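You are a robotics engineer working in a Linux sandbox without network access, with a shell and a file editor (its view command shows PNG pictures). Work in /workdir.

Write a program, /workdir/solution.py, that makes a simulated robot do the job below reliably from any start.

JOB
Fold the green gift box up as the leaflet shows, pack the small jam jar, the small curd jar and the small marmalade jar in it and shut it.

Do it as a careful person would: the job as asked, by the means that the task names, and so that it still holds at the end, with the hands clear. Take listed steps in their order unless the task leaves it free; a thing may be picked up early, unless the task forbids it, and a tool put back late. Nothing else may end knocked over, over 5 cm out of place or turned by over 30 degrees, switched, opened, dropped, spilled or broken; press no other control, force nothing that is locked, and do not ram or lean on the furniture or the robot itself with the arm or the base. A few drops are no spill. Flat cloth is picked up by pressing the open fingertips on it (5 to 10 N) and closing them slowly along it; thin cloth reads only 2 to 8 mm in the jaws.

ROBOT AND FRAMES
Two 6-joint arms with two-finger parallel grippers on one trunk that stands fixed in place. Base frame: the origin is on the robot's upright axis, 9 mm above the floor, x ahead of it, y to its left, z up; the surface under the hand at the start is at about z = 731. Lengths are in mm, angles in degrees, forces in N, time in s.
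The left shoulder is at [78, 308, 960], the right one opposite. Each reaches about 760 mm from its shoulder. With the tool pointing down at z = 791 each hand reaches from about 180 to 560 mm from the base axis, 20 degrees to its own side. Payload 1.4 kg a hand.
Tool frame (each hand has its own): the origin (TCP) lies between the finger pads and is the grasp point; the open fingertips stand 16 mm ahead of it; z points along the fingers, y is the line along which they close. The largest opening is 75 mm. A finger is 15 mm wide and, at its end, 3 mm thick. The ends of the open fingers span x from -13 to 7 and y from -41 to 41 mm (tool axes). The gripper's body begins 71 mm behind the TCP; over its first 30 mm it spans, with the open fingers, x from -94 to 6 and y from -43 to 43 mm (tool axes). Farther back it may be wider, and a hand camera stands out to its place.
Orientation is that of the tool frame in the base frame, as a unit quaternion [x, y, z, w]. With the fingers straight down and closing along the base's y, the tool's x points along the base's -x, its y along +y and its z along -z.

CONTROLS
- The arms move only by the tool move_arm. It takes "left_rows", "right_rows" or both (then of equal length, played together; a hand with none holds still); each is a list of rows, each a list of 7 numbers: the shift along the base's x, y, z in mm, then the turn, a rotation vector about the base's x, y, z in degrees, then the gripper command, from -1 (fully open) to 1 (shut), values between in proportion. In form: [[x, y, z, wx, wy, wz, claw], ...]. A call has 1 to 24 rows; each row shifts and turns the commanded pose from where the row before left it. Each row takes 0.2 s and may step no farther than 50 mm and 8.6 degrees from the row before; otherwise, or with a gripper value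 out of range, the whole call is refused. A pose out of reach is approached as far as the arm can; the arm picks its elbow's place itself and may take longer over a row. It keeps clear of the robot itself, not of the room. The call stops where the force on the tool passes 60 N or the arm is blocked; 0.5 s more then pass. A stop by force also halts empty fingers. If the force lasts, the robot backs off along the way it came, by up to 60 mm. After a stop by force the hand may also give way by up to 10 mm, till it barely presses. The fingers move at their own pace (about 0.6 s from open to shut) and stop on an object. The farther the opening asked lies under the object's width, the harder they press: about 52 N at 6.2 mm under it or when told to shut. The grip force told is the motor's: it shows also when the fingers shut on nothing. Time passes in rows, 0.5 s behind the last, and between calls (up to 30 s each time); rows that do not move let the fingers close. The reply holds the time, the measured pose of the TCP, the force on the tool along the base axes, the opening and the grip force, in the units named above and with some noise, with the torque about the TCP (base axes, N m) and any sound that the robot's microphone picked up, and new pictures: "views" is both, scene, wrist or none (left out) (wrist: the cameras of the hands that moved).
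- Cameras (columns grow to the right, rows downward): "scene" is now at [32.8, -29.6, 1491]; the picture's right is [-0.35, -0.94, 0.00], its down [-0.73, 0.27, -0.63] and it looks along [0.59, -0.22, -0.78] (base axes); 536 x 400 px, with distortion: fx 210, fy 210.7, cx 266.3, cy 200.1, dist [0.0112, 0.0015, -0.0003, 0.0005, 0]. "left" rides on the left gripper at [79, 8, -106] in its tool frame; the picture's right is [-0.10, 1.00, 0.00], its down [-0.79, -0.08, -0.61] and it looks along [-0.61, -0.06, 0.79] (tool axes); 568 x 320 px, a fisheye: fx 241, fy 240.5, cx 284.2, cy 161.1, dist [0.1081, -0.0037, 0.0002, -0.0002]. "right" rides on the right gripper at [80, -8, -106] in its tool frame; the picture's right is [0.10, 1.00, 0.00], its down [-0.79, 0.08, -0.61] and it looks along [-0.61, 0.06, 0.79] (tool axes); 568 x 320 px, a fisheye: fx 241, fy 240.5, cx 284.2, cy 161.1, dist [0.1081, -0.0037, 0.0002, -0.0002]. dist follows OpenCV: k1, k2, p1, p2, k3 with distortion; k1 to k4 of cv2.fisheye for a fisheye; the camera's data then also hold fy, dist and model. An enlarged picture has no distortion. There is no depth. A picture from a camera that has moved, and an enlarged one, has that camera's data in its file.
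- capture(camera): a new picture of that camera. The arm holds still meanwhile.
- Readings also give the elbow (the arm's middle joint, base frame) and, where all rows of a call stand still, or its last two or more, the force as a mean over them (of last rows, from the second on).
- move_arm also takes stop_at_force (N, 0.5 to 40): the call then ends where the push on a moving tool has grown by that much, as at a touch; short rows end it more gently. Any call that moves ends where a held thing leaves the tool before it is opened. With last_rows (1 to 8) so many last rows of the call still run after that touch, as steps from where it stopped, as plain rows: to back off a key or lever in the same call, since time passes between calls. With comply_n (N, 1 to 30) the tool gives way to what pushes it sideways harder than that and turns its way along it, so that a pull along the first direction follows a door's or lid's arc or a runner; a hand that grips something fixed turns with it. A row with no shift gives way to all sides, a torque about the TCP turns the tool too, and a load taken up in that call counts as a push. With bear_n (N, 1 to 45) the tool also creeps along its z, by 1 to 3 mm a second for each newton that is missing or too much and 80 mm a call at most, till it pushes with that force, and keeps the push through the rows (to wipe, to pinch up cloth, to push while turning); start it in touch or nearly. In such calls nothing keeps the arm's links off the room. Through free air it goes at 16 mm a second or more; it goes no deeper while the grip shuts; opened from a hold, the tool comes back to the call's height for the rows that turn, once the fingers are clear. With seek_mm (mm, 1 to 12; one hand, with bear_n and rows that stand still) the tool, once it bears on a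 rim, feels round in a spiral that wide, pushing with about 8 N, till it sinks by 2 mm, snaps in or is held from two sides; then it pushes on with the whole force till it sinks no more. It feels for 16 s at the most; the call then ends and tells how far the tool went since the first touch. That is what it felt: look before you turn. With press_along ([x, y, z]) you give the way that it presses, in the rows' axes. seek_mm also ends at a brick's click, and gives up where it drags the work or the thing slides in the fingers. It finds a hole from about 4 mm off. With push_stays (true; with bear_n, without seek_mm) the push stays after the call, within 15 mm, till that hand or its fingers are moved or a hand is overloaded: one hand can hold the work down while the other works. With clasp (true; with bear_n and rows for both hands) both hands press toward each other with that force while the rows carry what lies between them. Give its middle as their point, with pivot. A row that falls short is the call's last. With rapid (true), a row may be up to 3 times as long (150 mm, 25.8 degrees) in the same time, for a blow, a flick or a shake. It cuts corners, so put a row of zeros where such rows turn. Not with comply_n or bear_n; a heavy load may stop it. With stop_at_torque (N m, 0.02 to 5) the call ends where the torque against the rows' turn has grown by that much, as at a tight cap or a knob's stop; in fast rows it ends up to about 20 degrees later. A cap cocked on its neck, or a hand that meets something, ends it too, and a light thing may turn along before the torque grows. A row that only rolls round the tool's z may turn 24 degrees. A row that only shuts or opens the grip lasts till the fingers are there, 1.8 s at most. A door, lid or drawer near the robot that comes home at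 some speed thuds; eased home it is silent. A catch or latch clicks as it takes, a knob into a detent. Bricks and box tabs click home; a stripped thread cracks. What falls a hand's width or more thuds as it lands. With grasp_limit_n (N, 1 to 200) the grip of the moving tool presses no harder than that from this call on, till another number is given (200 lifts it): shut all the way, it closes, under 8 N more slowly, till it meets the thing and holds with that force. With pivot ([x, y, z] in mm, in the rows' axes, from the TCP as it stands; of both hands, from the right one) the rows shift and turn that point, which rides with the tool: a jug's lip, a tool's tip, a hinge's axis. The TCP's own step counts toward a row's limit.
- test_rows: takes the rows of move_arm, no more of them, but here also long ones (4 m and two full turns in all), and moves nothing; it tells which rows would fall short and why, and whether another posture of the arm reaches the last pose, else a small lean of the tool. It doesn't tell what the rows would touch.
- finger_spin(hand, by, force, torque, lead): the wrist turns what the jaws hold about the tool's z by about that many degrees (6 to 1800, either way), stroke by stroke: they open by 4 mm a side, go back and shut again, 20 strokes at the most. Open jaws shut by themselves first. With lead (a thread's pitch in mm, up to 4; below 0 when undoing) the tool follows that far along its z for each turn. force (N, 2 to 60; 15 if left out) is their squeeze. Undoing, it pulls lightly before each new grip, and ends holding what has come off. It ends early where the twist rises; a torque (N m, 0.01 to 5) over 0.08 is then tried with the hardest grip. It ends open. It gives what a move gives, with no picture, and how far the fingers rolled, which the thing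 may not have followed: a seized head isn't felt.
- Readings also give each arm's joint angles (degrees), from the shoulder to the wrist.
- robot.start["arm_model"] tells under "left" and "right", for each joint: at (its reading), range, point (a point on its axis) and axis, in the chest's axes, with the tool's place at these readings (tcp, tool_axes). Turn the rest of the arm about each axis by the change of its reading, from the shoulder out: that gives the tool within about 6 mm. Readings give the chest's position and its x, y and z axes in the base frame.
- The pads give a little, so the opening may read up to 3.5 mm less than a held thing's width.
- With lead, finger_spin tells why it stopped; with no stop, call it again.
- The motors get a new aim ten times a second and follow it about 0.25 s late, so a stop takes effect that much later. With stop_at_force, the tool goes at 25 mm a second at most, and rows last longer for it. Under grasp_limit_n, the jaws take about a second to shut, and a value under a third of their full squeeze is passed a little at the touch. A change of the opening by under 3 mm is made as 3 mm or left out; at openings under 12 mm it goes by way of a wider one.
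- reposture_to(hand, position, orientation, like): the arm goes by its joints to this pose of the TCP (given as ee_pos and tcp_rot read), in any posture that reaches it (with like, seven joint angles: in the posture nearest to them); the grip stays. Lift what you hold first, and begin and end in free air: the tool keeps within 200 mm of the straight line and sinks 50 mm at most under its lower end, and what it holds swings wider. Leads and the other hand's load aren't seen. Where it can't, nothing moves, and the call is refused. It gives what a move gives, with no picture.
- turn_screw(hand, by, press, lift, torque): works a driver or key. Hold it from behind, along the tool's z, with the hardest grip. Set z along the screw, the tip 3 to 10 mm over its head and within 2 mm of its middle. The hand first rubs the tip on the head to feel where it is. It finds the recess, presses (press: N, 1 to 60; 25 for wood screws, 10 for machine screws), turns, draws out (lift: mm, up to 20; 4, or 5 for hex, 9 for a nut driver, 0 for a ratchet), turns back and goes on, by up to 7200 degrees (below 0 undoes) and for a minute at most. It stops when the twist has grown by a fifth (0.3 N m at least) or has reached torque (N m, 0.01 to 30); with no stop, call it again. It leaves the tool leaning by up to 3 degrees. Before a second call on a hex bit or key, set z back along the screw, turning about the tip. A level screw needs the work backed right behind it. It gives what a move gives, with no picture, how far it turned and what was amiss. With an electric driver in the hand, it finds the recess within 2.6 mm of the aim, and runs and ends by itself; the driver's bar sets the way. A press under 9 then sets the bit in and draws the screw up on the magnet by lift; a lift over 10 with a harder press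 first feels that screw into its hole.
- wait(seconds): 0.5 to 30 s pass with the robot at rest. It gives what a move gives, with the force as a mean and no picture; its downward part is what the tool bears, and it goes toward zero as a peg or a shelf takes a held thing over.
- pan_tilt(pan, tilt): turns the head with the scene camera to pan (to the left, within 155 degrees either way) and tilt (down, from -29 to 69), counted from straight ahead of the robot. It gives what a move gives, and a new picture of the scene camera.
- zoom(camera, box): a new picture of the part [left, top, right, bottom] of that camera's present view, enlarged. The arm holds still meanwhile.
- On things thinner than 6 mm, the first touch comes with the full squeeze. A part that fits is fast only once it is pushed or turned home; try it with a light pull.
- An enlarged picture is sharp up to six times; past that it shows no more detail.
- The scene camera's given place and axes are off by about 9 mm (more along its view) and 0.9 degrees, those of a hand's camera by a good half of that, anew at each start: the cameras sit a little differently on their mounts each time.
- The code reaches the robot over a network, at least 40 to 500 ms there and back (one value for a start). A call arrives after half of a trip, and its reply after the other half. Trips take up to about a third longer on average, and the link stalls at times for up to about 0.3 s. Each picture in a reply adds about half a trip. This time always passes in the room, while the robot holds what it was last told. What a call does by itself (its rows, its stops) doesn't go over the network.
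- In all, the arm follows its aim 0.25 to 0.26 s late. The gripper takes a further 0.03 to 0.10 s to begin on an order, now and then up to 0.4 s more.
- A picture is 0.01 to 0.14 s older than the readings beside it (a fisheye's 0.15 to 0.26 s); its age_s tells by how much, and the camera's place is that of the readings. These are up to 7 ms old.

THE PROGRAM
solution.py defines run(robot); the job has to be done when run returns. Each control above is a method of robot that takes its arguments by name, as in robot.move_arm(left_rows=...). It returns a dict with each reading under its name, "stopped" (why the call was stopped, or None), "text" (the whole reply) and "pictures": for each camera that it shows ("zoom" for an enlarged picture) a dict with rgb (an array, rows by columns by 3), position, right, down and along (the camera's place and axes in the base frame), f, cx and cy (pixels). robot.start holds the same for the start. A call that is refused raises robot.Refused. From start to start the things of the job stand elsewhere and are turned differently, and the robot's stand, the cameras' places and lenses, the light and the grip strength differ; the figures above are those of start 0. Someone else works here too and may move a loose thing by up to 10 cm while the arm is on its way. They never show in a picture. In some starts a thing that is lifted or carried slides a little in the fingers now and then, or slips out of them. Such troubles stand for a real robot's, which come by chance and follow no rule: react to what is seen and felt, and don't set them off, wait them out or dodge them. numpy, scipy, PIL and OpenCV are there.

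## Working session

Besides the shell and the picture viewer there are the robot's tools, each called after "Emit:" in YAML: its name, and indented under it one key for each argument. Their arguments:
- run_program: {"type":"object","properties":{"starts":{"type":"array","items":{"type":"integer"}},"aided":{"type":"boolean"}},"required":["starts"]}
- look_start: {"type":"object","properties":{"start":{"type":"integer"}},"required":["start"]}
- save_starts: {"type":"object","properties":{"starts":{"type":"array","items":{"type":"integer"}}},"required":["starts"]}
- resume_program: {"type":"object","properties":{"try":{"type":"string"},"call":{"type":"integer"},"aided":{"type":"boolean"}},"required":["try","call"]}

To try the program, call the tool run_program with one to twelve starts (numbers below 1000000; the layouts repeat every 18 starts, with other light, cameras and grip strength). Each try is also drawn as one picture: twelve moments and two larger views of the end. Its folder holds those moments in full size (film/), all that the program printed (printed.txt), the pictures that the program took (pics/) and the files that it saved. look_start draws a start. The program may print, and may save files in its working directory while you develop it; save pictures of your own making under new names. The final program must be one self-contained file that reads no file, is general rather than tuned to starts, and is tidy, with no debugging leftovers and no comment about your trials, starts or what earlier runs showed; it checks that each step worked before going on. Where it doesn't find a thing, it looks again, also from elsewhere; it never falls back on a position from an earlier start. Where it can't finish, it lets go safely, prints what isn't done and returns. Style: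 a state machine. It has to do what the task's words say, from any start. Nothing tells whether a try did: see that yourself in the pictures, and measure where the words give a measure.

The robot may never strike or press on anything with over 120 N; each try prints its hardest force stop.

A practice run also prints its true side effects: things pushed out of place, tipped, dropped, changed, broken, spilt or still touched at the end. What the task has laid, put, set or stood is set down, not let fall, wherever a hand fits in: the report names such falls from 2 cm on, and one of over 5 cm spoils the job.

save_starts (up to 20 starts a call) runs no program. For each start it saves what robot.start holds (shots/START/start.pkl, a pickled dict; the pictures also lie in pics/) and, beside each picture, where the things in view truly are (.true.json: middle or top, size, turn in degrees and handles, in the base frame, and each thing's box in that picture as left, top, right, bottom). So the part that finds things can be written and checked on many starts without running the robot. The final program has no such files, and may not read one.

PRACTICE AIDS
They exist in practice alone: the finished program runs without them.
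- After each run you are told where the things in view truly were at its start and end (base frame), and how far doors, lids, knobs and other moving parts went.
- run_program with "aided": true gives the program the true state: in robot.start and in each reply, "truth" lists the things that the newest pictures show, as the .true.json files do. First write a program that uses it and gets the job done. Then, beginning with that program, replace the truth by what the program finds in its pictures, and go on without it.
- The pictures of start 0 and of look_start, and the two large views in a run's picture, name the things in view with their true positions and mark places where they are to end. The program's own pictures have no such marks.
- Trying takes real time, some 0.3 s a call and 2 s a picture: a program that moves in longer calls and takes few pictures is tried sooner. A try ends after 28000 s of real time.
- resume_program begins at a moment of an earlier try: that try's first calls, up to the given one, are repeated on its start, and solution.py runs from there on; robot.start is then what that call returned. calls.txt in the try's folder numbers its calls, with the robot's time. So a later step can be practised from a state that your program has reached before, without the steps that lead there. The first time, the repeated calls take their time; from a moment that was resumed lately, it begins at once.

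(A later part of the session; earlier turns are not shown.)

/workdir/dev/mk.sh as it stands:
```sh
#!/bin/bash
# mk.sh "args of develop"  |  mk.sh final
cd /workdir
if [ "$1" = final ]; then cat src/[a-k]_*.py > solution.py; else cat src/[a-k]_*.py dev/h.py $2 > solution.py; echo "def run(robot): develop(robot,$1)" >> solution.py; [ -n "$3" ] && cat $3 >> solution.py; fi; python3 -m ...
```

```bash
cd /workdir && cat src/k_main.py src/j_lid.py
```

```text
# ---------------------------------------------------------------- the state machine

def survey(job):
    """Finds the blank and the table, and chooses where to fold."""
    rig = job.rig
    rig.overview = rig.picture("scene", "pan_tilt", pan=job.choice((0, 25, -25)), tilt=58)
    rig.expect_box(0, 0, frame(450 * X))
    search_box(rig, "scene", [rig.folds])
    picture, (x, y) = rig.picture("scene"), rig.box[:2, 3]
    rig.travel({hand: aside(rig, hand, np.clip(x - 130, 290, 380), np.clip(170 + side * y, 0, 420), -25)
                for hand, side in zip(HANDS, (1, -1))})
    for hand in HANDS:
        rig.look(hand)
    job.table = Table(picture, rig.head_camera(picture), rig.box)
    job.plan = make_plan(job.table, rig.box)


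def step_back(job):
    search_box(job.rig, "scene", job.shapes)
    require_fold(job.rig, "lid", 76, 105)


def recover(job):
    """Finds the box again after a mishap, from another camera at each try."""
    if job.plan:
        search_box(job.rig, job.choice(("scene", *HANDS)), job.shapes + [job.rig.folds])
        if wings_inside(job.rig):
            look_at_lid(job.rig, "right")
    job.failures[State.RECOVER] = 0


class State(Enum):
    SURVEY = "find the blank"
    CLEAR = "stand the jars aside"
    PLACE = "slide the blank within reach"
    EDGES = "lift the blank's edges off the table"
    FRONT = "raise the front wall"
    BACK = "raise the back wall"
    TURN = "turn the box to the front"
    EARS = "fold the ears in"
    SIDES = "raise the side walls"
    LEFT_ROLL = "roll the left side wall in"
    RIGHT_ROLL = "roll the right side wall in"
    PACK = "pack the jars"
    WINGS = "fold the lid's wings"
    FLAP = "fold the tuck flap"
    LID = "lower the lid with its wings inside"
    TUCK = "tuck the flap in"
    SHUT = "press the lid home"
    CHECK = "see that the lid stays shut"
    RECOVER = "find the box again"


class Step(NamedTuple):
    """A state's work, the earlier states to go over when it fails, and the folds that it changes, in their order."""
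    work: Callable
    rests_on: tuple = ()
    stages: list = []


def ears(wall, angle):
    return {f"{hand} {wall} ear": angle for hand in HANDS}


def roll_stages(hand):
    return [{"back": 84}, *(dict(zip(side_panels(hand), angles)) for angles in ((50, 45, 60), (90, 92, 88)))]


STEPS = {
    State.SURVEY: Step(survey),
    State.CLEAR: Step(clear_jars),
    State.PLACE: Step(place_blank, (State.CLEAR,)),
    State.EDGES: Step(lift_edges, (State.CLEAR, State.PLACE), [{"front": 18}, {"flap": 18}]),
    State.FRONT: Step(raise_front, (State.EDGES,), [{"front": 45}, {"front": 86, **ears("front", -35)}]),
    State.BACK: Step(raise_back, (State.EDGES,), [{"back": 38}, {"back": 82, "lid": -32, **ears("back", -35)}]),
    State.TURN: Step(turn_box),
    State.EARS: Step(fold_ears, (State.TURN,), [{"right front ear": 85}, {"right back ear": 85},
                                                {"left front ear": 85, "front": 66}, {"left back ear": 85, "back": 60}]),
    State.SIDES: Step(raise_sides, (State.TURN,), [{"front": 80}, {"right outer": 37}, {"left outer": 37}]),
    State.LEFT_ROLL: Step(roll_left_side, (State.TURN, State.SIDES), roll_stages("left")),
    State.RIGHT_ROLL: Step(roll_right_side, (State.TURN, State.SIDES), roll_stages("right")),
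    State.PACK: Step(pack_jars, (State.TURN,)),
    State.WINGS: Step(fold_wings, (State.TURN,), [{"left wing": 55}, {"right wing": 55}]),
    State.FLAP: Step(fold_flap, (State.TURN,), [{"flap": 65}, {"lid": -10}]),
    State.LID: Step(lower_lid, (), [{"left wing": 88}, {"right wing": 88}, {"lid": 18}, LID_PLACES[0]]),
    State.TUCK: Step(tuck_flap, (State.LID,), LID_PLACES),
    State.SHUT: Step(press_lid, (State.LID, State.TUCK), LID_PLACES),
    State.CHECK: Step(step_back, (State.LID, State.TUCK, State.SHUT), LID_PLACES),
    State.RECOVER: Step(recover),
}
TRIES = 4


class Job:
    """Runs the states in their order. When one fails, the hands let go, the box is found again and it starts over."""

    def __init__(self, rig):
        self.rig = rig
        self.table = self.plan = self.state = None
        self.shapes = []
        self.filled = set()
        self.done = {State.RECOVER}
        self.failures = Counter()

    def choice(self, ways):
        """Another of the ways for each new try at a state."""
        return ways[self.failures[self.state] % len(ways)]

    def to_do(self):
        return [state for state in State if state not in self.done]

    def release(self):
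        """Takes the load off both hands, opens them and draws them clear."""
        rig = self.rig
        for hand in HANDS:
            pose, opening = rig.pose(hand), min(FULL_OPENING, rig.width(hand) + 14)
            for goal in (pose, Goal(pose, opening), backed(pose, 50), up(backed(pose, 50), 70)):
                with contextlib.suppress(Trouble):
                    rig.go(hand, goal, speed=100, grasp_limit_n=200)

    def step(self, state):
        """Does the state's work and returns the next state, or None at the end."""
        self.state, step = state, STEPS[state]
        if state is not State.RECOVER:
            self.shapes = list(itertools.accumulate(step.stages, operator.or_, initial=dict(self.rig.folds)))
        try:
            step.work(self)
        except (Trouble, ValueError, cv2.error) as trouble:
            print(f"Trying to {state.value}: {trouble}.")
            self.release()
            self.failures[state] += 1
            if self.failures[state] == TRIES:
                return None
            self.done -= set(step.rests_on)
            return State.RECOVER
        self.done.add(state)
        return next(iter(self.to_do()), None)


def run(robot):
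    job, state = Job(Rig(robot)), State.SURVEY
    while state:
        state = job.step(state)
    left = "; ".join(state.value for state in job.to_do())
    print(f"Not done: {left}." if left else "The box is folded, packed and shut.")


# ---------------------------------------------------------------- leaflet step 6: wings and flap

def lid_frames(lid, **folds):
    return panel_frames({"back": 89, "lid": lid, **{name.replace("_", " "): angle for name, angle in folds.items()}})


def fold_wings(job):
    """Both wings are pinched; each is folded in turn while the other steadies the lid."""
    rig = job.rig

    def grip(hand, angle, skew=0, back=0):
        T = lid_frames(rig.folds["lid"], right_wing=angle)["right wing"] @ about(vec(WING_X + 38, 0, 1.5), -skew * Y)
        return sided(hand, backed(T @ pointing((WING_X + 24, LID_Y + 58, 1.5), vec(cos(25), sin(25), 0), X), back))

    def reach(hand, back=0):
        angle = rig.folds[f"{hand} wing"]
        return grip(hand, angle, max(0, 35 - angle), back)

    rig.travel({hand: beside(hand) for hand in HANDS})
    rig.move({hand: [Goal(reach(hand, 65), 56)] for hand in HANDS})
    for hand in HANDS:
        rig.look(hand, "lid", doubt=4)
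    rig.move({hand: [reach(hand), Goal(grip(hand, 35), 0)] for hand in HANDS}, speed=100, rest=3)
    turns = {"left": (60, 85, 112, 112, 85, 58, 55, 55, 58), "right": (35, 35, 35, 35, 60, 85, 112, 112, 85)}
    for hand in HANDS:
        require_card(rig, hand)
    rig.move({hand: [Goal(grip(hand, angle), push=-2 * Z) for angle in turns[hand]] for hand in HANDS}, speed=100)
    rig.move({hand: [grip(hand, 57), Goal(grip(hand, 55), 36), None, grip(hand, 55, back=75)] for hand in HANDS},
             speed=100)
    rig.folds.update({f"{hand} wing": 55 for hand in HANDS})
    rig.expect_box(6, 2)
    for hand in HANDS:
        rig.look(hand, "lid", f"{hand} wing")
        require_fold(rig, f"{hand} wing", 35, 95)


def fold_flap(job):
    """The flap is folded far over, and the lid pulled upright by it."""
    rig, hand, other = job.rig, "right", "left"

    def grip(lid, angle, skew=0, back=0):
        T = lid_frames(lid, flap=angle)["flap"] @ about(vec(0, END_Y - 12, 1.5), skew * X)
        return backed(T @ pointing((40, END_Y - 24, 1.5), vec(sin(42), cos(42), 0), X), back)

    rig.travel({side: beside(side) for side in HANDS})
    press(rig, other, sided(other, hand_pose((87, -14, 66), 25, (18, -12))), 18)
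    lid, flap = rig.folds["lid"], rig.folds["flap"]
    skew = 30 - lid - flap
    rig.go(hand, Goal(grip(lid, flap, skew + 25, 110), 50), grip(lid, flap, skew, 60))
    rig.look(hand, "lid", "flap", doubt=4)
    lid, flap = rig.folds["lid"], rig.folds["flap"]
    rig.go(hand, grip(lid, flap, skew), Goal(grip(lid - 10, flap + skew + 10), 0), speed=100, rest=3)
    require_card(rig, hand)
    rig.go(hand, grip(-52, 100), grip(-60, 128), speed=100, rest=1)
    rig.go(hand, *[grip(*step) for step in ((-52, 100), (-35, 68), (-10, 64), (16, 58), (2, 62))],
           Goal(grip(2, 62), 36), None, grip(2, 62, 0, 40), up(grip(2, 62, -15, 40), 35), speed=100)
    rig.folds.update(lid=-8, flap=65)
    lift_off(rig, other, 60)
    rig.move({side: [beside(side)] for side in HANDS})
    rig.look(hand, "lid", "flap", doubt=6)
    require_fold(rig, "flap", 45, 100)


# ---------------------------------------------------------------- leaflet step 7: the lid

LID_PLACES = [dict(lid=38, flap=62), dict(lid=56, flap=52), dict(lid=72, flap=103), dict(lid=81, flap=98),
              dict(lid=91, flap=88)]


def look_at_lid(rig, hand):
    """Seen from low beside the box, the lid stands out against what is behind it."""
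    rig.travel({side: beside(side) for side in HANDS})
    rig.travel({hand: Goal(sided(hand, hand_pose((150, -25, 40), 90, (66, -20))), FULL_OPENING)})
    rig.look(hand, "lid", "flap", doubt=6, otherwise=LID_PLACES)
    rig.travel({hand: beside(hand)})


def wings_inside(rig):
    return rig.folds["lid"] > 28 and all(80 < rig.folds[f"{hand} wing"] < 110 for hand in HANDS)


def lid_corner(hand, lid, lean, x, gap, span, inward=0.0, down=0.0, rise=33):
    """One finger behind the lid, the other on the outside of its wing."""
    T, tip = lid_frames(lid)["lid"], vec(x, LID_Y + 63, -gap)
    pose = T @ about(tip, lean * Y) @ pointing(tip + span / 2 * Z, vec(cos(rise), sin(rise), 0), Y)
    return sided(hand, Goal(pose, span, -inward * X - down * Z))


def hold_end(rig, hand, force):
    press(rig, hand, sided(hand, hand_pose((88, -4, 66), 70, (26, -8))), force)


def lower_lid(job):
    """Each hand folds a wing far over, so that its spring clamps the lid, and both lead the wings into the box.

    One hand then holds the box while the other creases the lid, which would else spring open again.
    """
    rig, hand, other = job.rig, "right", "left"
    way = ((0, 125, 13, 46), (5, 68, 9, 46, 2), (8, 52, 5, 36, 2), (8, 50, 0, 25, 1.5))

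    def clamp(side, lid, down):
        return lid_corner(side, lid, *way[-1], down)

    if wings_inside(rig):
        return
    rig.travel({side: beside(side) for side in HANDS})
    hold_front(rig, hand)
    for side in (other, hand):
        rig.go(side, beside(side), lid_corner(side, rig.folds["lid"], -2, 165, 11, 46))
        rig.look(side, "lid", f"{side} wing", doubt=4)
        rig.go(side, *[lid_corner(side, rig.folds["lid"], *step) for step in way], clamp(side, 2, 2), speed=80)
        rig.folds.update({f"{side} wing": 148, "lid": 0})
        if side == other:
            let_go(rig, hand)
    rig.move({side: [clamp(side, lid, 3) for lid in np.linspace(2, 56, 5)] for side in HANDS}, speed=80)
    rig.go(other, *[lid_corner(other, 50, 20, *step[1:4]) for step in way[-2::-1]], beside(other), speed=80)
    rig.folds.update({f"{other} wing": 88, "lid": 45})
    rig.expect_box(10, 3)
    rig.look(other, "lid", f"{other} wing", doubt=6)
    require_fold(rig, f"{other} wing", 80, 110)
    hold_end(rig, other, 16)
    rig.go(hand, *[lid_corner(hand, *step) for step in (
        (50, 20, 56, 2, 38, 1, 2.5), (50, 45, 60, 3, 62, 0, 2.5), (56, 55, 60, 3, 70, 0, 3, 28),
        (78, 55, 60, 3, 70, 0, 4, 22))], speed=80, rest=2)
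    rig.go(hand, *[lid_corner(hand, *step) for step in (
        (52, 55, 62, 7, 70, 0, 0, 25), (42, 50, 70, 9, 70, 0, 0, 28), (42, 45, 140, 33, 70, 0, 0, 28))],
           beside(hand), speed=80)
    rig.folds.update({f"{hand} wing": 88, "lid": 40})
    rig.look(hand, "lid", "flap", f"{hand} wing", doubt=6)
    lift_off(rig, other, 60)
    require(wings_inside(rig), "the lid doesn't stay down with its wings inside")


def astride_flap(lid, flap, reach, behind, closing=0.0, folding=0.0, span=None):
    """One finger behind the flap's crease, the other on the flap or, with a span, level in front of it."""
    frames = lid_frames(lid, flap=flap)
    rear = carry(frames["lid"], (28, FLAP_Y - behind, -2))
    fore = rear - span * vec(0, cos(6), sin(6)) if span else carry(frames["flap"], (28, FLAP_Y + reach, -1))
    rear[2] = max(rear[2], fore[2] - 10)
    across = unit(fore - rear)
    wrist = vec(0.5, 0, 1) - across * across[2]
    return Goal(pointing((rear + fore) / 2, wrist, X), min(FULL_OPENING, np.linalg.norm(fore - rear)),
                closing * frames["lid"][:3, 2] + folding * (frames["flap"][:3, 2] - 0.2 * X))


def raise_lid(rig, hand):
    """Lifts the lid by a finger under its flap, so that the flap's edge will pass over the front wall."""
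    def under(lid, x, gap, force=0.0):
        T = lid_frames(lid, flap=rig.folds["flap"])["flap"]
        return Goal(hand_pose(carry(T, (x, FLAP_Y + 26, BOARD + gap)), 90, (58, -12)), 0, -force * T[:3, 2])

    lid = rig.folds["lid"]
    rig.go(hand, under(lid, 125, -5), under(lid, 95, 14))
    rig.go(hand, under(lid, 62, 16), under(36, 62, 10, 1.5), None, under(46, 62, 16), under(46, 125, 5), speed=60)
    rig.folds["lid"] = 47


def flap_edge(rig):
    return carry(panel_frames(rig.folds)["flap"], (0, END_Y, BOARD / 2))


def is_tucked(rig):
    _, y, z = flap_edge(rig)
    return y > -HALF_Y - 10 and z < WALL - 8


def tuck_flap(job):
    """While the other hand holds the box, the flap is squeezed toward the lid and led down inside the front wall."""
    rig, hand, other = job.rig, "right", "left"
    if is_tucked(rig):
        return
    rig.travel({side: beside(side) for side in HANDS})
    hold_end(rig, other, 26)
    hold = rig.goal[other]

    def work(*steps):
        for goal in itertools.starmap(astride_flap, steps):
            rig.move({hand: [goal], other: [hold._replace(push=hold.push - 0.7 * goal.push[1] * Y)]}, speed=60, rest=2)

    if rig.folds["lid"] > 52:
        raise_lid(rig, hand)
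    above = up(astride_flap(rig.folds["lid"], rig.folds["flap"], 45, 34).pose, 25)
    rig.go(hand, Goal(shifted(above, 100, 0, 0), 70), above)
    rig.look(hand, "lid", "flap")
    lid, flap = rig.folds["lid"], rig.folds["flap"]
    low = max(lid, 40)
    work((lid, flap, 45, 34), (low, 82, 45, 40, 0, 1), (low + 1, 102, 45, 45, 0.5, 2.5), (low + 2, 122, 45, 45, 2.5, 4.5))
    rig.folds.update(lid=low + 11, flap=110)
    rig.glance(hand, "lid", "flap")
    require(flap_edge(rig)[1] > -HALF_Y, "the flap wouldn't pass inside the front wall")
    work((60, 120, 45, 45, 4, 4.5), (76, 100, 0, 40, 4, 0, 58), (90, 90, 0, 40, 5, 0, 68), (91, 90, 0, 40, 10, 0, 68))
    rig.go(hand, Goal(rig.pose(hand), FULL_OPENING))
    for side in (hand, other):
        lift_off(rig, side, 80)
    rig.folds.update(LID_PLACES[-1])
    look_at_lid(rig, hand)
    require(is_tucked(rig), "the flap has stayed outside")


def press_lid(job):
    rig, hand = job.rig, "right"
    home = hand_pose((0, -38, WALL + 2), 90, (10, -10))
    rig.travel({hand: Goal(up(home, 75), 0)})
    rig.go(hand, Goal(home, push=-2 * Z), speed=30)
    rig.go(hand, Goal(home, push=-job.choice((14, 20, 26)) * Z), speed=40, rest=5)
    lift_off(rig, hand, 75)
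    look_at_lid(rig, hand)
    require_fold(rig, "lid", 86, 100)
```

```bash
cd /workdir && dev/mk.sh final && wc solution.py
```

```text
  2315  12843 104011 solution.py
```

Emit:
run_program:
  starts: [37]

```text
start 37: the program ran to its end; ended at 961 s after 502 calls; force stops 0; side effects: none; picture: runs/121_start37/film.png
truly, at the start (base frame, mm): green gift box middle [438.0, -99.0, 743.0], turned -97.0 degrees; small jam jar middle [556.0, 197.0, 762.0], turned -104.0 degrees; green gift box inside top [442.0, -100.0, 745.0], turned -97.0 degrees; small curd jar middle [630.0, 51.0, 762.0], turned 174.0 degrees; small marmalade jar middle [368.0, -463.0, 762.0], turned -37.0 degrees; green gift box right front ear middle [344.0, -201.0, 743.0], turned to -0.0 degrees (shut 90.0, open 0.0); green gift box right wall top middle [419.0, -258.0, 743.0], turned to -0.0 degrees (shut 90.0, open 0.0); green gift box right outer wall middle [423.0, -223.0, 743.0], turned to -0.0 degrees (shut 90.0, open 0.0); green gift box right inner wall middle [415.0, -292.0, 743.0], turned to -0.0 degrees (shut 90.0, open 0.0); green gift box left front ear middle [371.0, 22.0, 743.0], turned to -0.0 degrees (shut 90.0, open 0.0); green gift box left wall top middle [458.0, 59.0, 743.0], turned to -0.0 degrees (shut 90.0, open 0.0); green gift box left inner wall middle [462.0, 93.0, 743.0], turned to -0.0 degrees (shut 90.0, open 0.0); green gift box right back ear middle [506.0, -221.0, 743.0], turned to 0.0 degrees (shut 90.0, open 0.0); green gift box left outer wall middle [453.0, 25.0, 743.0], turned to -0.0 degrees (shut 90.0, open 0.0); green gift box front wall middle [356.0, -89.0, 743.0], turned to 0.0 degrees (shut 90.0, open 0.0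); green gift box back wall middle [521.0, -109.0, 743.0], turned to -0.0 degrees (shut 90.0, open 0.0)
truly, at the end (base frame, mm): green gift box middle [399.0, 20.0, 743.0], turned -86.0 degrees; small jam jar middle [407.0, 25.0, 765.0], turned 178.0 degrees; green gift box inside top [403.0, 20.0, 745.0], turned -86.0 degrees; small curd jar middle [388.0, 73.0, 765.0], turned 110.0 degrees; small marmalade jar middle [399.0, -29.0, 765.0], turned 85.0 degrees; green gift box left wall top middle [393.0, 110.0, 806.0], turned to 94.0 degrees (shut 90.0, open 0.0); green gift box left front ear middle [363.0, 107.0, 774.0], turned to 89.4 degrees (shut 90.0, open 0.0); green gift box left outer wall middle [392.0, 113.0, 775.0], turned to 89.6 degrees (shut 90.0, open 0.0); green gift box left inner wall middle [393.0, 106.0, 775.0], turned to 85.3 degrees (shut 90.0, open 0.0); green gift box left lid wing middle [395.0, 102.0, 781.0], turned to 89.0 degrees (shut 90.0, open 0.0); green gift box right wall top middle [406.0, -70.0, 806.0], turned to 93.8 degrees (shut 90.0, open 0.0); green gift box right front ear middle [377.0, -72.0, 774.0], turned to 89.4 degrees (shut 90.0, open 0.0)
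truly, parts that move: green gift box right front ear turns from 90 (shut) to 0 (open) degrees: -0 at the start, -77.8 to 172 on the way, 89.4 at the end; green gift box right wall top turns from 90 (shut) to 0 (open) degrees: -0 at the start, -0 to 93.9 on the way, 93.8 at the end; green gift box right outer wall turns from 90 (shut) to 0 (open) degrees: -0 at the start, -0 to 90.4 on the way, 89.6 at the end; green gift box right inner wall turns from 90 (shut) to 0 (open) degrees: -0 at the start, -0 to 108.6 on the way, 85.5 at the end; green gift box left front ear turns from 90 (shut) to 0 (open) degrees: -0 at the start, -77.8 to 172 on the way, 89.4 at the end; green gift box left wall top turns from 90 (shut) to 0 (open) degrees: -0 at the start, -0 to 94.2 on the way, 94 at the end; green gift box left inner wall turns from 90 (shut) to 0 (open) degrees: -0 at the start, -0 to 109.8 on the way, 85.3 at the end; green gift box right back ear turns from 90 (shut) to 0 (open) degrees: 0 at the start, -76.3 to 163.7 on the way, 89.5 at the end
The box is folded, packed and shut.
```

View /workdir/runs/121_start37/film.png

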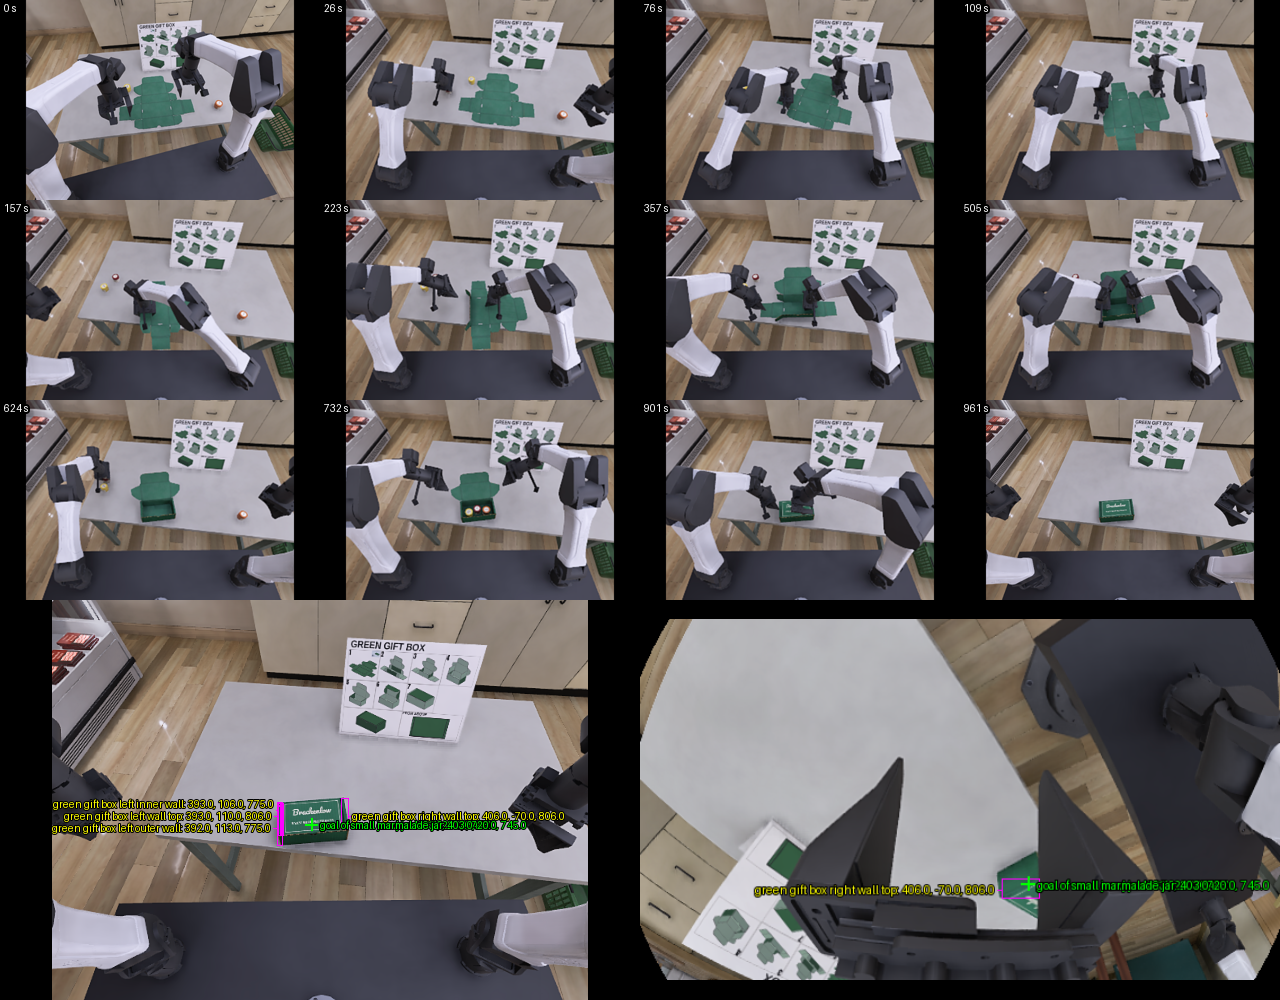

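```bash
cd /workdir && ls runs/121_start37 && cat dev/sm.sh && dev/mk.sh "" 
```

```text
calls.txt
film
film.png
pics
printed.txt
solution.py
#!/bin/bash
# sm.sh RUN [v]
for d in /workdir/runs/$1*; do echo "== $(basename $d)"; if [ -n "$2" ]; then grep -E '^(STATE|!!|END|  !)|LOST' $d/log.txt; else grep -E '^(!!|END|  !)|LOST' $d/log.txt | grep -v 'heard: click'; fi | sed -E 's/ +/ /g; s/Trying to //' | cut -c1-170; done
```

Emit:
run_program:
  starts: [36,43,47,50,40,42,48,49,51,52,41,44]
  aided: true

```text
start 36: the program ran to its end; ended at 981 s after 522 calls; force stops 0; side effects: none; picture: runs/122_start36/film.png
truly, at the start (base frame, mm): green gift box middle [461.0, -157.0, 733.0], turned -66.0 degrees; small jam jar middle [639.0, 136.0, 751.0], turned -176.0 degrees; green gift box inside top [465.0, -155.0, 734.0], turned -66.0 degrees; small curd jar middle [380.0, 135.0, 751.0], turned -108.0 degrees; small marmalade jar middle [583.0, -428.0, 751.0], turned -117.0 degrees; green gift box front wall middle [385.0, -190.0, 733.0], turned to 0.0 degrees (shut 90.0, open 0.0); green gift box right front ear middle [432.0, -293.0, 733.0], turned to -0.0 degrees (shut 90.0, open 0.0); green gift box left front ear middle [341.0, -87.0, 733.0], turned to -0.0 degrees (shut 90.0, open 0.0); green gift box right outer wall middle [512.0, -271.0, 733.0], turned to -0.0 degrees (shut 90.0, open 0.0); green gift box right wall top middle [526.0, -303.0, 733.0], turned to -0.0 degrees (shut 90.0, open 0.0); green gift box right inner wall middle [540.0, -334.0, 733.0], turned to -0.0 degrees (shut 90.0, open 0.0); green gift box left outer wall middle [410.0, -42.0, 733.0], turned to -0.0 degrees (shut 90.0, open 0.0); green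 gift box back wall middle [537.0, -123.0, 733.0], turned to -0.0 degrees (shut 90.0, open 0.0); green gift box right back ear middle [581.0, -226.0, 733.0], turned to 0.0 degrees (shut 90.0, open 0.0); green gift box left wall top middle [396.0, -10.0, 733.0], turned to -0.0 degrees (shut 90.0, open 0.0); green gift box left inner wall middle [382.0, 21.0, 733.0], turned to -0.0 degrees (shut 90.0, open 0.0)
truly, at the end (base frame, mm): green gift box middle [412.0, 40.0, 733.0], turned -79.0 degrees; small jam jar middle [414.0, 39.0, 754.0], turned 120.0 degrees; green gift box inside top [416.0, 41.0, 734.0], turned -79.0 degrees; small curd jar middle [391.0, 86.0, 754.0], turned -159.0 degrees; small marmalade jar middle [409.0, -10.0, 754.0], turned -3.0 degrees; green gift box left wall top middle [395.0, 129.0, 795.0], turned to 94.2 degrees (shut 90.0, open 0.0); green gift box left front ear middle [366.0, 123.0, 763.0], turned to 89.4 degrees (shut 90.0, open 0.0); green gift box left outer wall middle [394.0, 132.0, 764.0], turned to 89.6 degrees (shut 90.0, open 0.0); green gift box left inner wall middle [395.0, 125.0, 764.0], turned to 85.2 degrees (shut 90.0, open 0.0); green gift box left lid wing middle [398.0, 122.0, 770.0], turned to 89.1 degrees (shut 90.0, open 0.0)
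truly, parts that move: green gift box front wall turns from 90 (shut) to 0 (open) degrees: 0 at the start, 0 to 160.9 on the way, 89.2 at the end; green gift box right front ear turns from 90 (shut) to 0 (open) degrees: -0 at the start, -76.8 to 171.9 on the way, 89.4 at the end; green gift box left front ear turns from 90 (shut) to 0 (open) degrees: -0 at the start, -76.8 to 171.9 on the way, 89.4 at the end; green gift box right outer wall turns from 90 (shut) to 0 (open) degrees: -0 at the start, -0 to 90.4 on the way, 89.6 at the end; green gift box right wall top turns from 90 (shut) to 0 (open) degrees: -0 at the start, -0 to 99.3 on the way, 93.7 at the end; green gift box right inner wall turns from 90 (shut) to 0 (open) degrees: -0 at the start, -0 to 109.9 on the way, 85.6 at the end; green gift box left outer wall turns from 90 (shut) to 0 (open) degrees: -0 at the start, -0 to 90.4 on the way, 89.6 at the end; green gift box back wall turns from 90 (shut) to 0 (open) degrees: -0 at the start, -0 to 154.3 on the way, 91.2 at the end

start 43: the program ran to its end; ended at 118 s after 99 calls; force stops 0; side effects: none; picture: runs/122_start43/film.png
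truly, at the start (base frame, mm): green gift box middle [508.0, 75.0, 745.0], turned 138.0 degrees; small jam jar middle [387.0, 382.0, 764.0], turned -139.0 degrees; green gift box inside top [505.0, 72.0, 747.0], turned 138.0 degrees; small curd jar middle [610.0, 375.0, 764.0], turned -162.0 degrees; small marmalade jar middle [662.0, -124.0, 764.0], turned -164.0 degrees; green gift box tuck flap middle [346.0, -106.0, 745.0], turned to -0.0 degrees (shut 90.0, open 0.0); green gift box lid middle [398.0, -48.0, 745.0], turned to -0.0 degrees (shut 90.0, open 0.0); green gift box right lid wing middle [320.0, 22.0, 745.0], turned to 0.0 degrees (shut 90.0, open 0.0); green gift box right inner wall middle [363.0, 204.0, 745.0], turned to -0.0 degrees (shut 90.0, open 0.0); green gift box right wall top middle [388.0, 181.0, 745.0], turned to -0.0 degrees (shut 90.0, open 0.0); green gift box back wall middle [452.0, 13.0, 745.0], turned to -0.0 degrees (shut 90.0, open 0.0); green gift box left lid wing middle [477.0, -118.0, 745.0], turned to 0.0 degrees (shut 90.0, open 0.0); green gift box right outer wall middle [414.0, 158.0, 745.0], turned to -0.0 degrees (shut 90.0, open 0.0); green gift box right back ear middle [369.0, 89.0, 745.0], turned to 0.0 degrees (shut 90.0, open 0.0); green gift box right front ear middle [478.0, 211.0, 745.0], turned to -0.0 degrees (shut 90.0, open 0.0); green gift box left back ear middle [537.0, -61.0, 745.0], turned to 0.0 degrees (shut 90.0, open 0.0)
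truly, at the end (base frame, mm): green gift box middle [405.0, 8.0, 745.0], turned 167.0 degrees; small jam jar middle [387.0, 382.0, 764.0], turned -139.0 degrees; green gift box inside top [404.0, 4.0, 747.0], turned 167.0 degrees; small curd jar middle [610.0, 375.0, 764.0], turned -162.0 degrees; small marmalade jar middle [648.0, -302.0, 764.0], turned 180.0 degrees; green gift box tuck flap middle [353.0, -229.0, 745.0], turned to 0.0 degrees (shut 90.0, open 0.0); green gift box right lid wing middle [267.0, -130.0, 745.0], turned to 0.0 degrees (shut 90.0, open 0.0); green gift box lid middle [370.0, -153.0, 745.0], turned to 0.0 degrees (shut 90.0, open 0.0)
truly, parts that move: green gift box tuck flap turns from 90 (shut) to 0 (open) degrees: -0 at the start, -0 to -0 on the way, 0 at the end; green gift box lid turns from 90 (shut) to 0 (open) degrees: -0 at the start, -0 to -0 on the way, 0 at the end; green gift box right lid wing turns from 90 (shut) to 0 (open) degrees: 0 at the start, 0 to 0 on the way, 0 at the end; green gift box right inner wall turns from 90 (shut) to 0 (open) degrees: -0 at the start, -0 to -0 on the way, -0 at the end; green gift box right wall top turns from 90 (shut) to 0 (open) degrees: -0 at the start, -0 to -0 on the way, 0 at the end; green gift box back wall turns from 90 (shut) to 0 (open) degrees: -0 at the start, -0 to -0 on the way, -0 at the end; green gift box left lid wing turns from 90 (shut) to 0 (open) degrees: 0 at the start, 0 to 0 on the way, 0 at the end; green gift box right outer wall turns from 90 (shut) to 0 (open) degrees: -0 at the start, -0.3 to -0 on the way, -0.3 at the end
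Trying to slide the blank within reach: the blank doesn't slide to its place.
Trying to slide the blank within reach: the blank doesn't slide to its place.
Trying to slide the blank within reach: the blank doesn't slide to its place.
Trying to slide the blank within reach: the blank doesn't slide to its place.

start 47: the program ran to its end; ended at 1030 s after 493 calls; force stops 0; side effects: none; picture: runs/122_start47/film.png
truly, at the start (base frame, mm): green gift box middle [405.0, 220.0, 733.0], turned 92.0 degrees; small jam jar middle [177.0, 507.0, 751.0], turned -39.0 degrees; green gift box inside top [401.0, 220.0, 734.0], turned 92.0 degrees; small curd jar middle [273.0, 519.0, 751.0], turned 24.0 degrees; small marmalade jar middle [306.0, 60.0, 751.0], turned -60.0 degrees; green gift box left lid wing middle [244.0, 110.0, 733.0], turned to 0.0 degrees (shut 90.0, open 0.0); green gift box left back ear middle [327.0, 105.0, 733.0], turned to 0.0 degrees (shut 90.0, open 0.0); green gift box left inner wall middle [411.0, 26.0, 733.0], turned to -0.0 degrees (shut 90.0, open 0.0); green gift box left wall top middle [410.0, 60.0, 733.0], turned to -0.0 degrees (shut 90.0, open 0.0); green gift box right lid wing middle [238.0, 320.0, 733.0], turned to 0.0 degrees (shut 90.0, open 0.0); green gift box right back ear middle [321.0, 330.0, 733.0], turned to 0.0 degrees (shut 90.0, open 0.0); green gift box lid middle [241.0, 215.0, 733.0], turned to -0.0 degrees (shut 90.0, open 0.0); green gift box back wall middle [322.0, 218.0, 733.0], turned to -0.0 degrees (shut 90.0, open 0.0); green gift box left outer wall middle [409.0, 95.0, 733.0], turned to -0.0 degrees (shut 90.0, open 0.0); green gift box tuck flap middle [163.0,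 213.0, 733.0], turned to -0.0 degrees (shut 90.0, open 0.0); green gift box right outer wall middle [402.0, 345.0, 733.0], turned to -0.0 degrees (shut 90.0, open 0.0)
truly, at the end (base frame, mm): green gift box middle [423.0, 0.0, 733.0], turned -89.0 degrees; small jam jar middle [415.0, 48.0, 754.0], turned 170.0 degrees; green gift box inside top [427.0, 1.0, 734.0], turned -89.0 degrees; small curd jar middle [416.0, -47.0, 754.0], turned -112.0 degrees; small marmalade jar middle [429.0, 0.0, 754.0], turned -100.0 degrees; green gift box right wall top middle [424.0, -90.0, 796.0], turned to 93.7 degrees (shut 90.0, open 0.0); green gift box right front ear middle [395.0, -90.0, 763.0], turned to 89.4 degrees (shut 90.0, open 0.0); green gift box left wall top middle [422.0, 91.0, 796.0], turned to 93.5 degrees (shut 90.0, open 0.0); green gift box left front ear middle [393.0, 90.0, 763.0], turned to 89.4 degrees (shut 90.0, open 0.0); green gift box right outer wall middle [424.0, -93.0, 765.0], turned to 89.6 degrees (shut 90.0, open 0.0); green gift box right inner wall middle [424.0, -86.0, 765.0], turned to 85.7 degrees (shut 90.0, open 0.0); green gift box left outer wall middle [422.0, 94.0, 765.0], turned to 89.6 degrees (shut 90.0, open 0.0); green gift box right lid wing middle [426.0, -82.0, 771.0], turned to 89.0 degrees (shut 90.0, open 0.0)
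truly, parts that move: green gift box left lid wing turns from 90 (shut) to 0 (open) degrees: 0 at the start, 0 to 149.1 on the way, 89 at the end; green gift box left back ear turns from 90 (shut) to 0 (open) degrees: 0 at the start, -54.3 to 157.2 on the way, 89.5 at the end; green gift box left inner wall turns from 90 (shut) to 0 (open) degrees: -0 at the start, -0 to 111.5 on the way, 85.8 at the end; green gift box left wall top turns from 90 (shut) to 0 (open) degrees: -0 at the start, -0 to 95.7 on the way, 93.5 at the end; green gift box right lid wing turns from 90 (shut) to 0 (open) degrees: 0 at the start, 0 to 141.4 on the way, 89 at the end; green gift box right back ear turns from 90 (shut) to 0 (open) degrees: 0 at the start, -54.3 to 170.8 on the way, 89.5 at the end; green gift box lid turns from 90 (shut) to 0 (open) degrees: -0 at the start, -64 to 91.5 on the way, 91.5 at the end; green gift box back wall turns from 90 (shut) to 0 (open) degrees: -0 at the start, -0 to 154.8 on the way, 91.2 at the end

start 50: the program ran to its end; ended at 958 s after 510 calls; force stops 0; side effects: none; picture: runs/122_start50/film.png
truly, at the start (base frame, mm): green gift box middle [444.0, 165.0, 741.0], turned -86.0 degrees; small jam jar middle [482.0, 490.0, 760.0], turned 6.0 degrees; green gift box inside top [448.0, 165.0, 743.0], turned -86.0 degrees; small curd jar middle [364.0, 499.0, 760.0], turned 153.0 degrees; small marmalade jar middle [537.0, -152.0, 760.0], turned 155.0 degrees; green gift box right front ear middle [370.0, 47.0, 741.0], turned to -0.0 degrees (shut 90.0, open 0.0); green gift box left inner wall middle [431.0, 358.0, 741.0], turned to -0.0 degrees (shut 90.0, open 0.0); green gift box left front ear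 middle [355.0, 272.0, 741.0], turned to -0.0 degrees (shut 90.0, open 0.0); green gift box left wall top middle [433.0, 324.0, 741.0], turned to -0.0 degrees (shut 90.0, open 0.0); green gift box front wall middle [361.0, 159.0, 741.0], turned to 0.0 degrees (shut 90.0, open 0.0); green gift box left outer wall middle [435.0, 289.0, 741.0], turned to -0.0 degrees (shut 90.0, open 0.0); green gift box right outer wall middle [452.0, 40.0, 741.0], turned to -0.0 degrees (shut 90.0, open 0.0); green gift box right wall top middle [454.0, 5.0, 741.0], turned to -0.0 degrees (shut 90.0, open 0.0); green gift box right inner wall middle [456.0, -29.0, 741.0], turned to -0.0 degrees (shut 90.0, open 0.0); green gift box left back ear middle [518.0, 282.0, 741.0], turned to 0.0 degrees (shut 90.0, open 0.0); green gift box right back ear middle [532.0, 57.0, 741.0], turned to 0.0 degrees (shut 90.0, open 0.0)
truly, at the end (base frame, mm): green gift box middle [423.0, 25.0, 741.0], turned -90.0 degrees; small jam jar middle [426.0, 22.0, 763.0], turned -102.0 degrees; green gift box inside top [427.0, 25.0, 743.0], turned -90.0 degrees; small curd jar middle [410.0, 68.0, 763.0], turned 35.0 degrees; small marmalade jar middle [414.0, -29.0, 763.0], turned -128.0 degrees; green gift box left wall top middle [423.0, 115.0, 804.0], turned to 94.3 degrees (shut 90.0, open 0.0); green gift box left front ear middle [394.0, 115.0, 772.0], turned to 89.4 degrees (shut 90.0, open 0.0); green gift box left outer wall middle [423.0, 118.0, 773.0], turned to 89.6 degrees (shut 90.0, open 0.0); green gift box left inner wall middle [423.0, 111.0, 773.0], turned to 85.0 degrees (shut 90.0, open 0.0); green gift box left lid wing middle [425.0, 107.0, 779.0], turned to 89.0 degrees (shut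 90.0, open 0.0); green gift box right wall top middle [422.0, -65.0, 804.0], turned to 93.7 degrees (shut 90.0, open 0.0)
truly, parts that move: green gift box right front ear turns from 90 (shut) to 0 (open) degrees: -0 at the start, -76.6 to 172 on the way, 89.4 at the end; green gift box left inner wall turns from 90 (shut) to 0 (open) degrees: -0 at the start, -0 to 110.4 on the way, 85 at the end; green gift box left front ear turns from 90 (shut) to 0 (open) degrees: -0 at the start, -76.6 to 172 on the way, 89.4 at the end; green gift box left wall top turns from 90 (shut) to 0 (open) degrees: -0 at the start, -0 to 97.1 on the way, 94.3 at the end; green gift box front wall turns from 90 (shut) to 0 (open) degrees: 0 at the start, -0.1 to 161.2 on the way, 89.2 at the end; green gift box left outer wall turns from 90 (shut) to 0 (open) degrees: -0 at the start, -0 to 90.4 on the way, 89.6 at the end; green gift box right outer wall turns from 90 (shut) to 0 (open) degrees: -0 at the start, -0.3 to 90.4 on the way, 89.6 at the end; green gift box right wall top turns from 90 (shut) to 0 (open) degrees: -0 at the start, -0 to 98.4 on the way, 93.7 at the end

start 40: the program ran to its end; ended at 1005 s after 514 calls; force stops 0; side effects: none; picture: runs/122_start40/film.png
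truly, at the start (base frame, mm): green gift box middle [460.0, -85.0, 741.0], turned -89.0 degrees; small jam jar middle [441.0, 240.0, 760.0], turned -112.0 degrees; green gift box inside top [464.0, -85.0, 743.0], turned -89.0 degrees; small curd jar middle [686.0, 20.0, 760.0], turned 138.0 degrees; small marmalade jar middle [667.0, -355.0, 760.0], turned 85.0 degrees; green gift box left front ear middle [376.0, 25.0, 741.0], turned to -0.0 degrees (shut 90.0, open 0.0); green gift box right front ear middle [382.0, -200.0, 741.0], turned to 0.0 degrees (shut 90.0, open 0.0); green gift box right outer wall middle [464.0, -210.0, 741.0], turned to 0.0 degrees (shut 90.0, open 0.0); green gift box right wall top middle [465.0, -245.0, 741.0], turned to -0.0 degrees (shut 90.0, open 0.0); green gift box front wall middle [378.0, -87.0, 741.0], turned to 0.0 degrees (shut 90.0, open 0.0); green gift box right inner wall middle [465.0, -279.0, 741.0], turned to 0.0 degrees (shut 90.0, open 0.0); green gift box left wall top middle [456.0, 74.0, 741.0], turned to 0.0 degrees (shut 90.0, open 0.0); green gift box left inner wall middle [455.0, 108.0, 741.0], turned to 0.0 degrees (shut 90.0, open 0.0); green gift box left outer wall middle [457.0, 40.0, 741.0], turned to 0.0 degrees (shut 90.0, open 0.0); green gift box right back ear middle [545.0, -196.0, 741.0], turned to 0.0 degrees (shut 90.0, open 0.0); green gift box back wall middle [544.0, -83.0, 741.0], turned to 0.0 degrees (shut 90.0, open 0.0)
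truly, at the end (base frame, mm): green gift box middle [416.0, 9.0, 741.0], turned -89.0 degrees; small jam jar middle [408.0, 57.0, 763.0], turned 169.0 degrees; green gift box inside top [420.0, 9.0, 743.0], turned -89.0 degrees; small curd jar middle [423.0, 9.0, 763.0], turned 76.0 degrees; small marmalade jar middle [409.0, -39.0, 763.0], turned -179.0 degrees; green gift box left wall top middle [414.0, 99.0, 804.0], turned to 93.7 degrees (shut 90.0, open 0.0); green gift box left front ear middle [384.0, 99.0, 772.0], turned to 89.4 degrees (shut 90.0, open 0.0); green gift box right wall top middle [418.0, -81.0, 804.0], turned to 93.3 degrees (shut 90.0, open 0.0); green gift box left outer wall middle [414.0, 103.0, 773.0], turned to 89.6 degrees (shut 90.0, open 0.0); green gift box right front ear middle [388.0, -82.0, 772.0], turned to 89.4 degrees (shut 90.0, open 0.0); green gift box left inner wall middle [414.0, 96.0, 773.0], turned to 85.6 degrees (shut 90.0, open 0.0); green gift box left lid wing middle [415.0, 92.0, 779.0], turned to 89.0 degrees (shut 90.0, open 0.0); green gift box right outer wall middle [418.0, -84.0, 773.0], turned to 89.6 degrees (shut 90.0, open 0.0)
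truly, parts that move: green gift box left front ear turns from 90 (shut) to 0 (open) degrees: -0 at the start, -68.4 to 172 on the way, 89.4 at the end; green gift box right front ear turns from 90 (shut) to 0 (open) degrees: 0 at the start, -68.4 to 172 on the way, 89.4 at the end; green gift box right outer wall turns from 90 (shut) to 0 (open) degrees: 0 at the start, -0.2 to 90.4 on the way, 89.6 at the end; green gift box right wall top turns from 90 (shut) to 0 (open) degrees: -0 at the start, -0 to 97.1 on the way, 93.3 at the end; green gift box front wall turns from 90 (shut) to 0 (open) degrees: 0 at the start, 0 to 159.5 on the way, 89.2 at the end; green gift box right inner wall turns from 90 (shut) to 0 (open) degrees: 0 at the start, 0 to 111.1 on the way, 86.1 at the end; green gift box left wall top turns from 90 (shut) to 0 (open) degrees: 0 at the start, 0 to 93.8 on the way, 93.7 at the end; green gift box left inner wall turns from 90 (shut) to 0 (open) degrees: 0 at the start, 0 to 111.2 on the way, 85.6 at the end

start 42: the program ran to its end; ended at 1024 s after 501 calls; force stops 0; side effects: none; picture: runs/122_start42/film.png
truly, at the start (base frame, mm): green gift box middle [460.0, -132.0, 741.0], turned -88.0 degrees; small jam jar middle [658.0, 65.0, 760.0], turned -49.0 degrees; green gift box inside top [464.0, -132.0, 743.0], turned -88.0 degrees; small curd jar middle [429.0, 149.0, 760.0], turned -6.0 degrees; small marmalade jar middle [346.0, -348.0, 760.0], turned -61.0 degrees; green gift box right front ear middle [382.0, -248.0, 741.0], turned to -0.0 degrees (shut 90.0, open 0.0); green gift box front wall middle [377.0, -136.0, 741.0], turned to 0.0 degrees (shut 90.0, open 0.0); green gift box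 right outer wall middle [464.0, -257.0, 741.0], turned to -0.0 degrees (shut 90.0, open 0.0); green gift box right wall top middle [466.0, -292.0, 741.0], turned to -0.0 degrees (shut 90.0, open 0.0); green gift box right inner wall middle [467.0, -326.0, 741.0], turned to -0.0 degrees (shut 90.0, open 0.0); green gift box left front ear middle [374.0, -23.0, 741.0], turned to -0.0 degrees (shut 90.0, open 0.0); green gift box right back ear middle [545.0, -242.0, 741.0], turned to 0.0 degrees (shut 90.0, open 0.0); green gift box back wall middle [543.0, -129.0, 741.0], turned to -0.0 degrees (shut 90.0, open 0.0); green gift box left outer wall middle [455.0, -8.0, 741.0], turned to -0.0 degrees (shut 90.0, open 0.0); green gift box left wall top middle [453.0, 27.0, 741.0], turned to -0.0 degrees (shut 90.0, open 0.0); green gift box right lid wing middle [628.0, -231.0, 741.0], turned to 0.0 degrees (shut 90.0, open 0.0)
truly, at the end (base frame, mm): green gift box middle [419.0, 19.0, 741.0], turned -87.0 degrees; small jam jar middle [405.0, 71.0, 763.0], turned -114.0 degrees; green gift box inside top [423.0, 19.0, 743.0], turned -87.0 degrees; small curd jar middle [421.0, 24.0, 763.0], turned -64.0 degrees; small marmalade jar middle [410.0, -33.0, 763.0], turned 40.0 degrees; green gift box left wall top middle [414.0, 109.0, 804.0], turned to 93.0 degrees (shut 90.0, open 0.0); green gift box left front ear middle [385.0, 107.0, 772.0], turned to 89.4 degrees (shut 90.0, open 0.0); green gift box left outer wall middle [414.0, 112.0, 773.0], turned to 89.6 degrees (shut 90.0, open 0.0); green gift box left inner wall middle [414.0, 105.0, 773.0], turned to 86.3 degrees (shut 90.0, open 0.0); green gift box left lid wing middle [416.0, 101.0, 779.0], turned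 to 89.0 degrees (shut 90.0, open 0.0); green gift box right wall top middle [424.0, -71.0, 804.0], turned to 93.6 degrees (shut 90.0, open 0.0); green gift box right front ear middle [395.0, -73.0, 772.0], turned to 89.4 degrees (shut 90.0, open 0.0)
truly, parts that move: green gift box right front ear turns from 90 (shut) to 0 (open) degrees: -0 at the start, -53.1 to 172 on the way, 89.4 at the end; green gift box front wall turns from 90 (shut) to 0 (open) degrees: 0 at the start, 0 to 154.6 on the way, 89.2 at the end; green gift box right outer wall turns from 90 (shut) to 0 (open) degrees: -0 at the start, -0 to 90.4 on the way, 89.6 at the end; green gift box right wall top turns from 90 (shut) to 0 (open) degrees: -0 at the start, -0 to 96.2 on the way, 93.6 at the end; green gift box right inner wall turns from 90 (shut) to 0 (open) degrees: -0 at the start, -0 to 111.1 on the way, 85.8 at the end; green gift box left front ear turns from 90 (shut) to 0 (open) degrees: -0 at the start, -53.1 to 172 on the way, 89.4 at the end; green gift box right back ear turns from 90 (shut) to 0 (open) degrees: 0 at the start, -56.9 to 171.5 on the way, 89.5 at the end; green gift box back wall turns from 90 (shut) to 0 (open) degrees: -0 at the start, -0 to 155.5 on the way, 91.2 at the end

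start 48: the program ran to its end; ended at 977 s after 505 calls; force stops 0; side effects: none; picture: runs/122_start48/film.png
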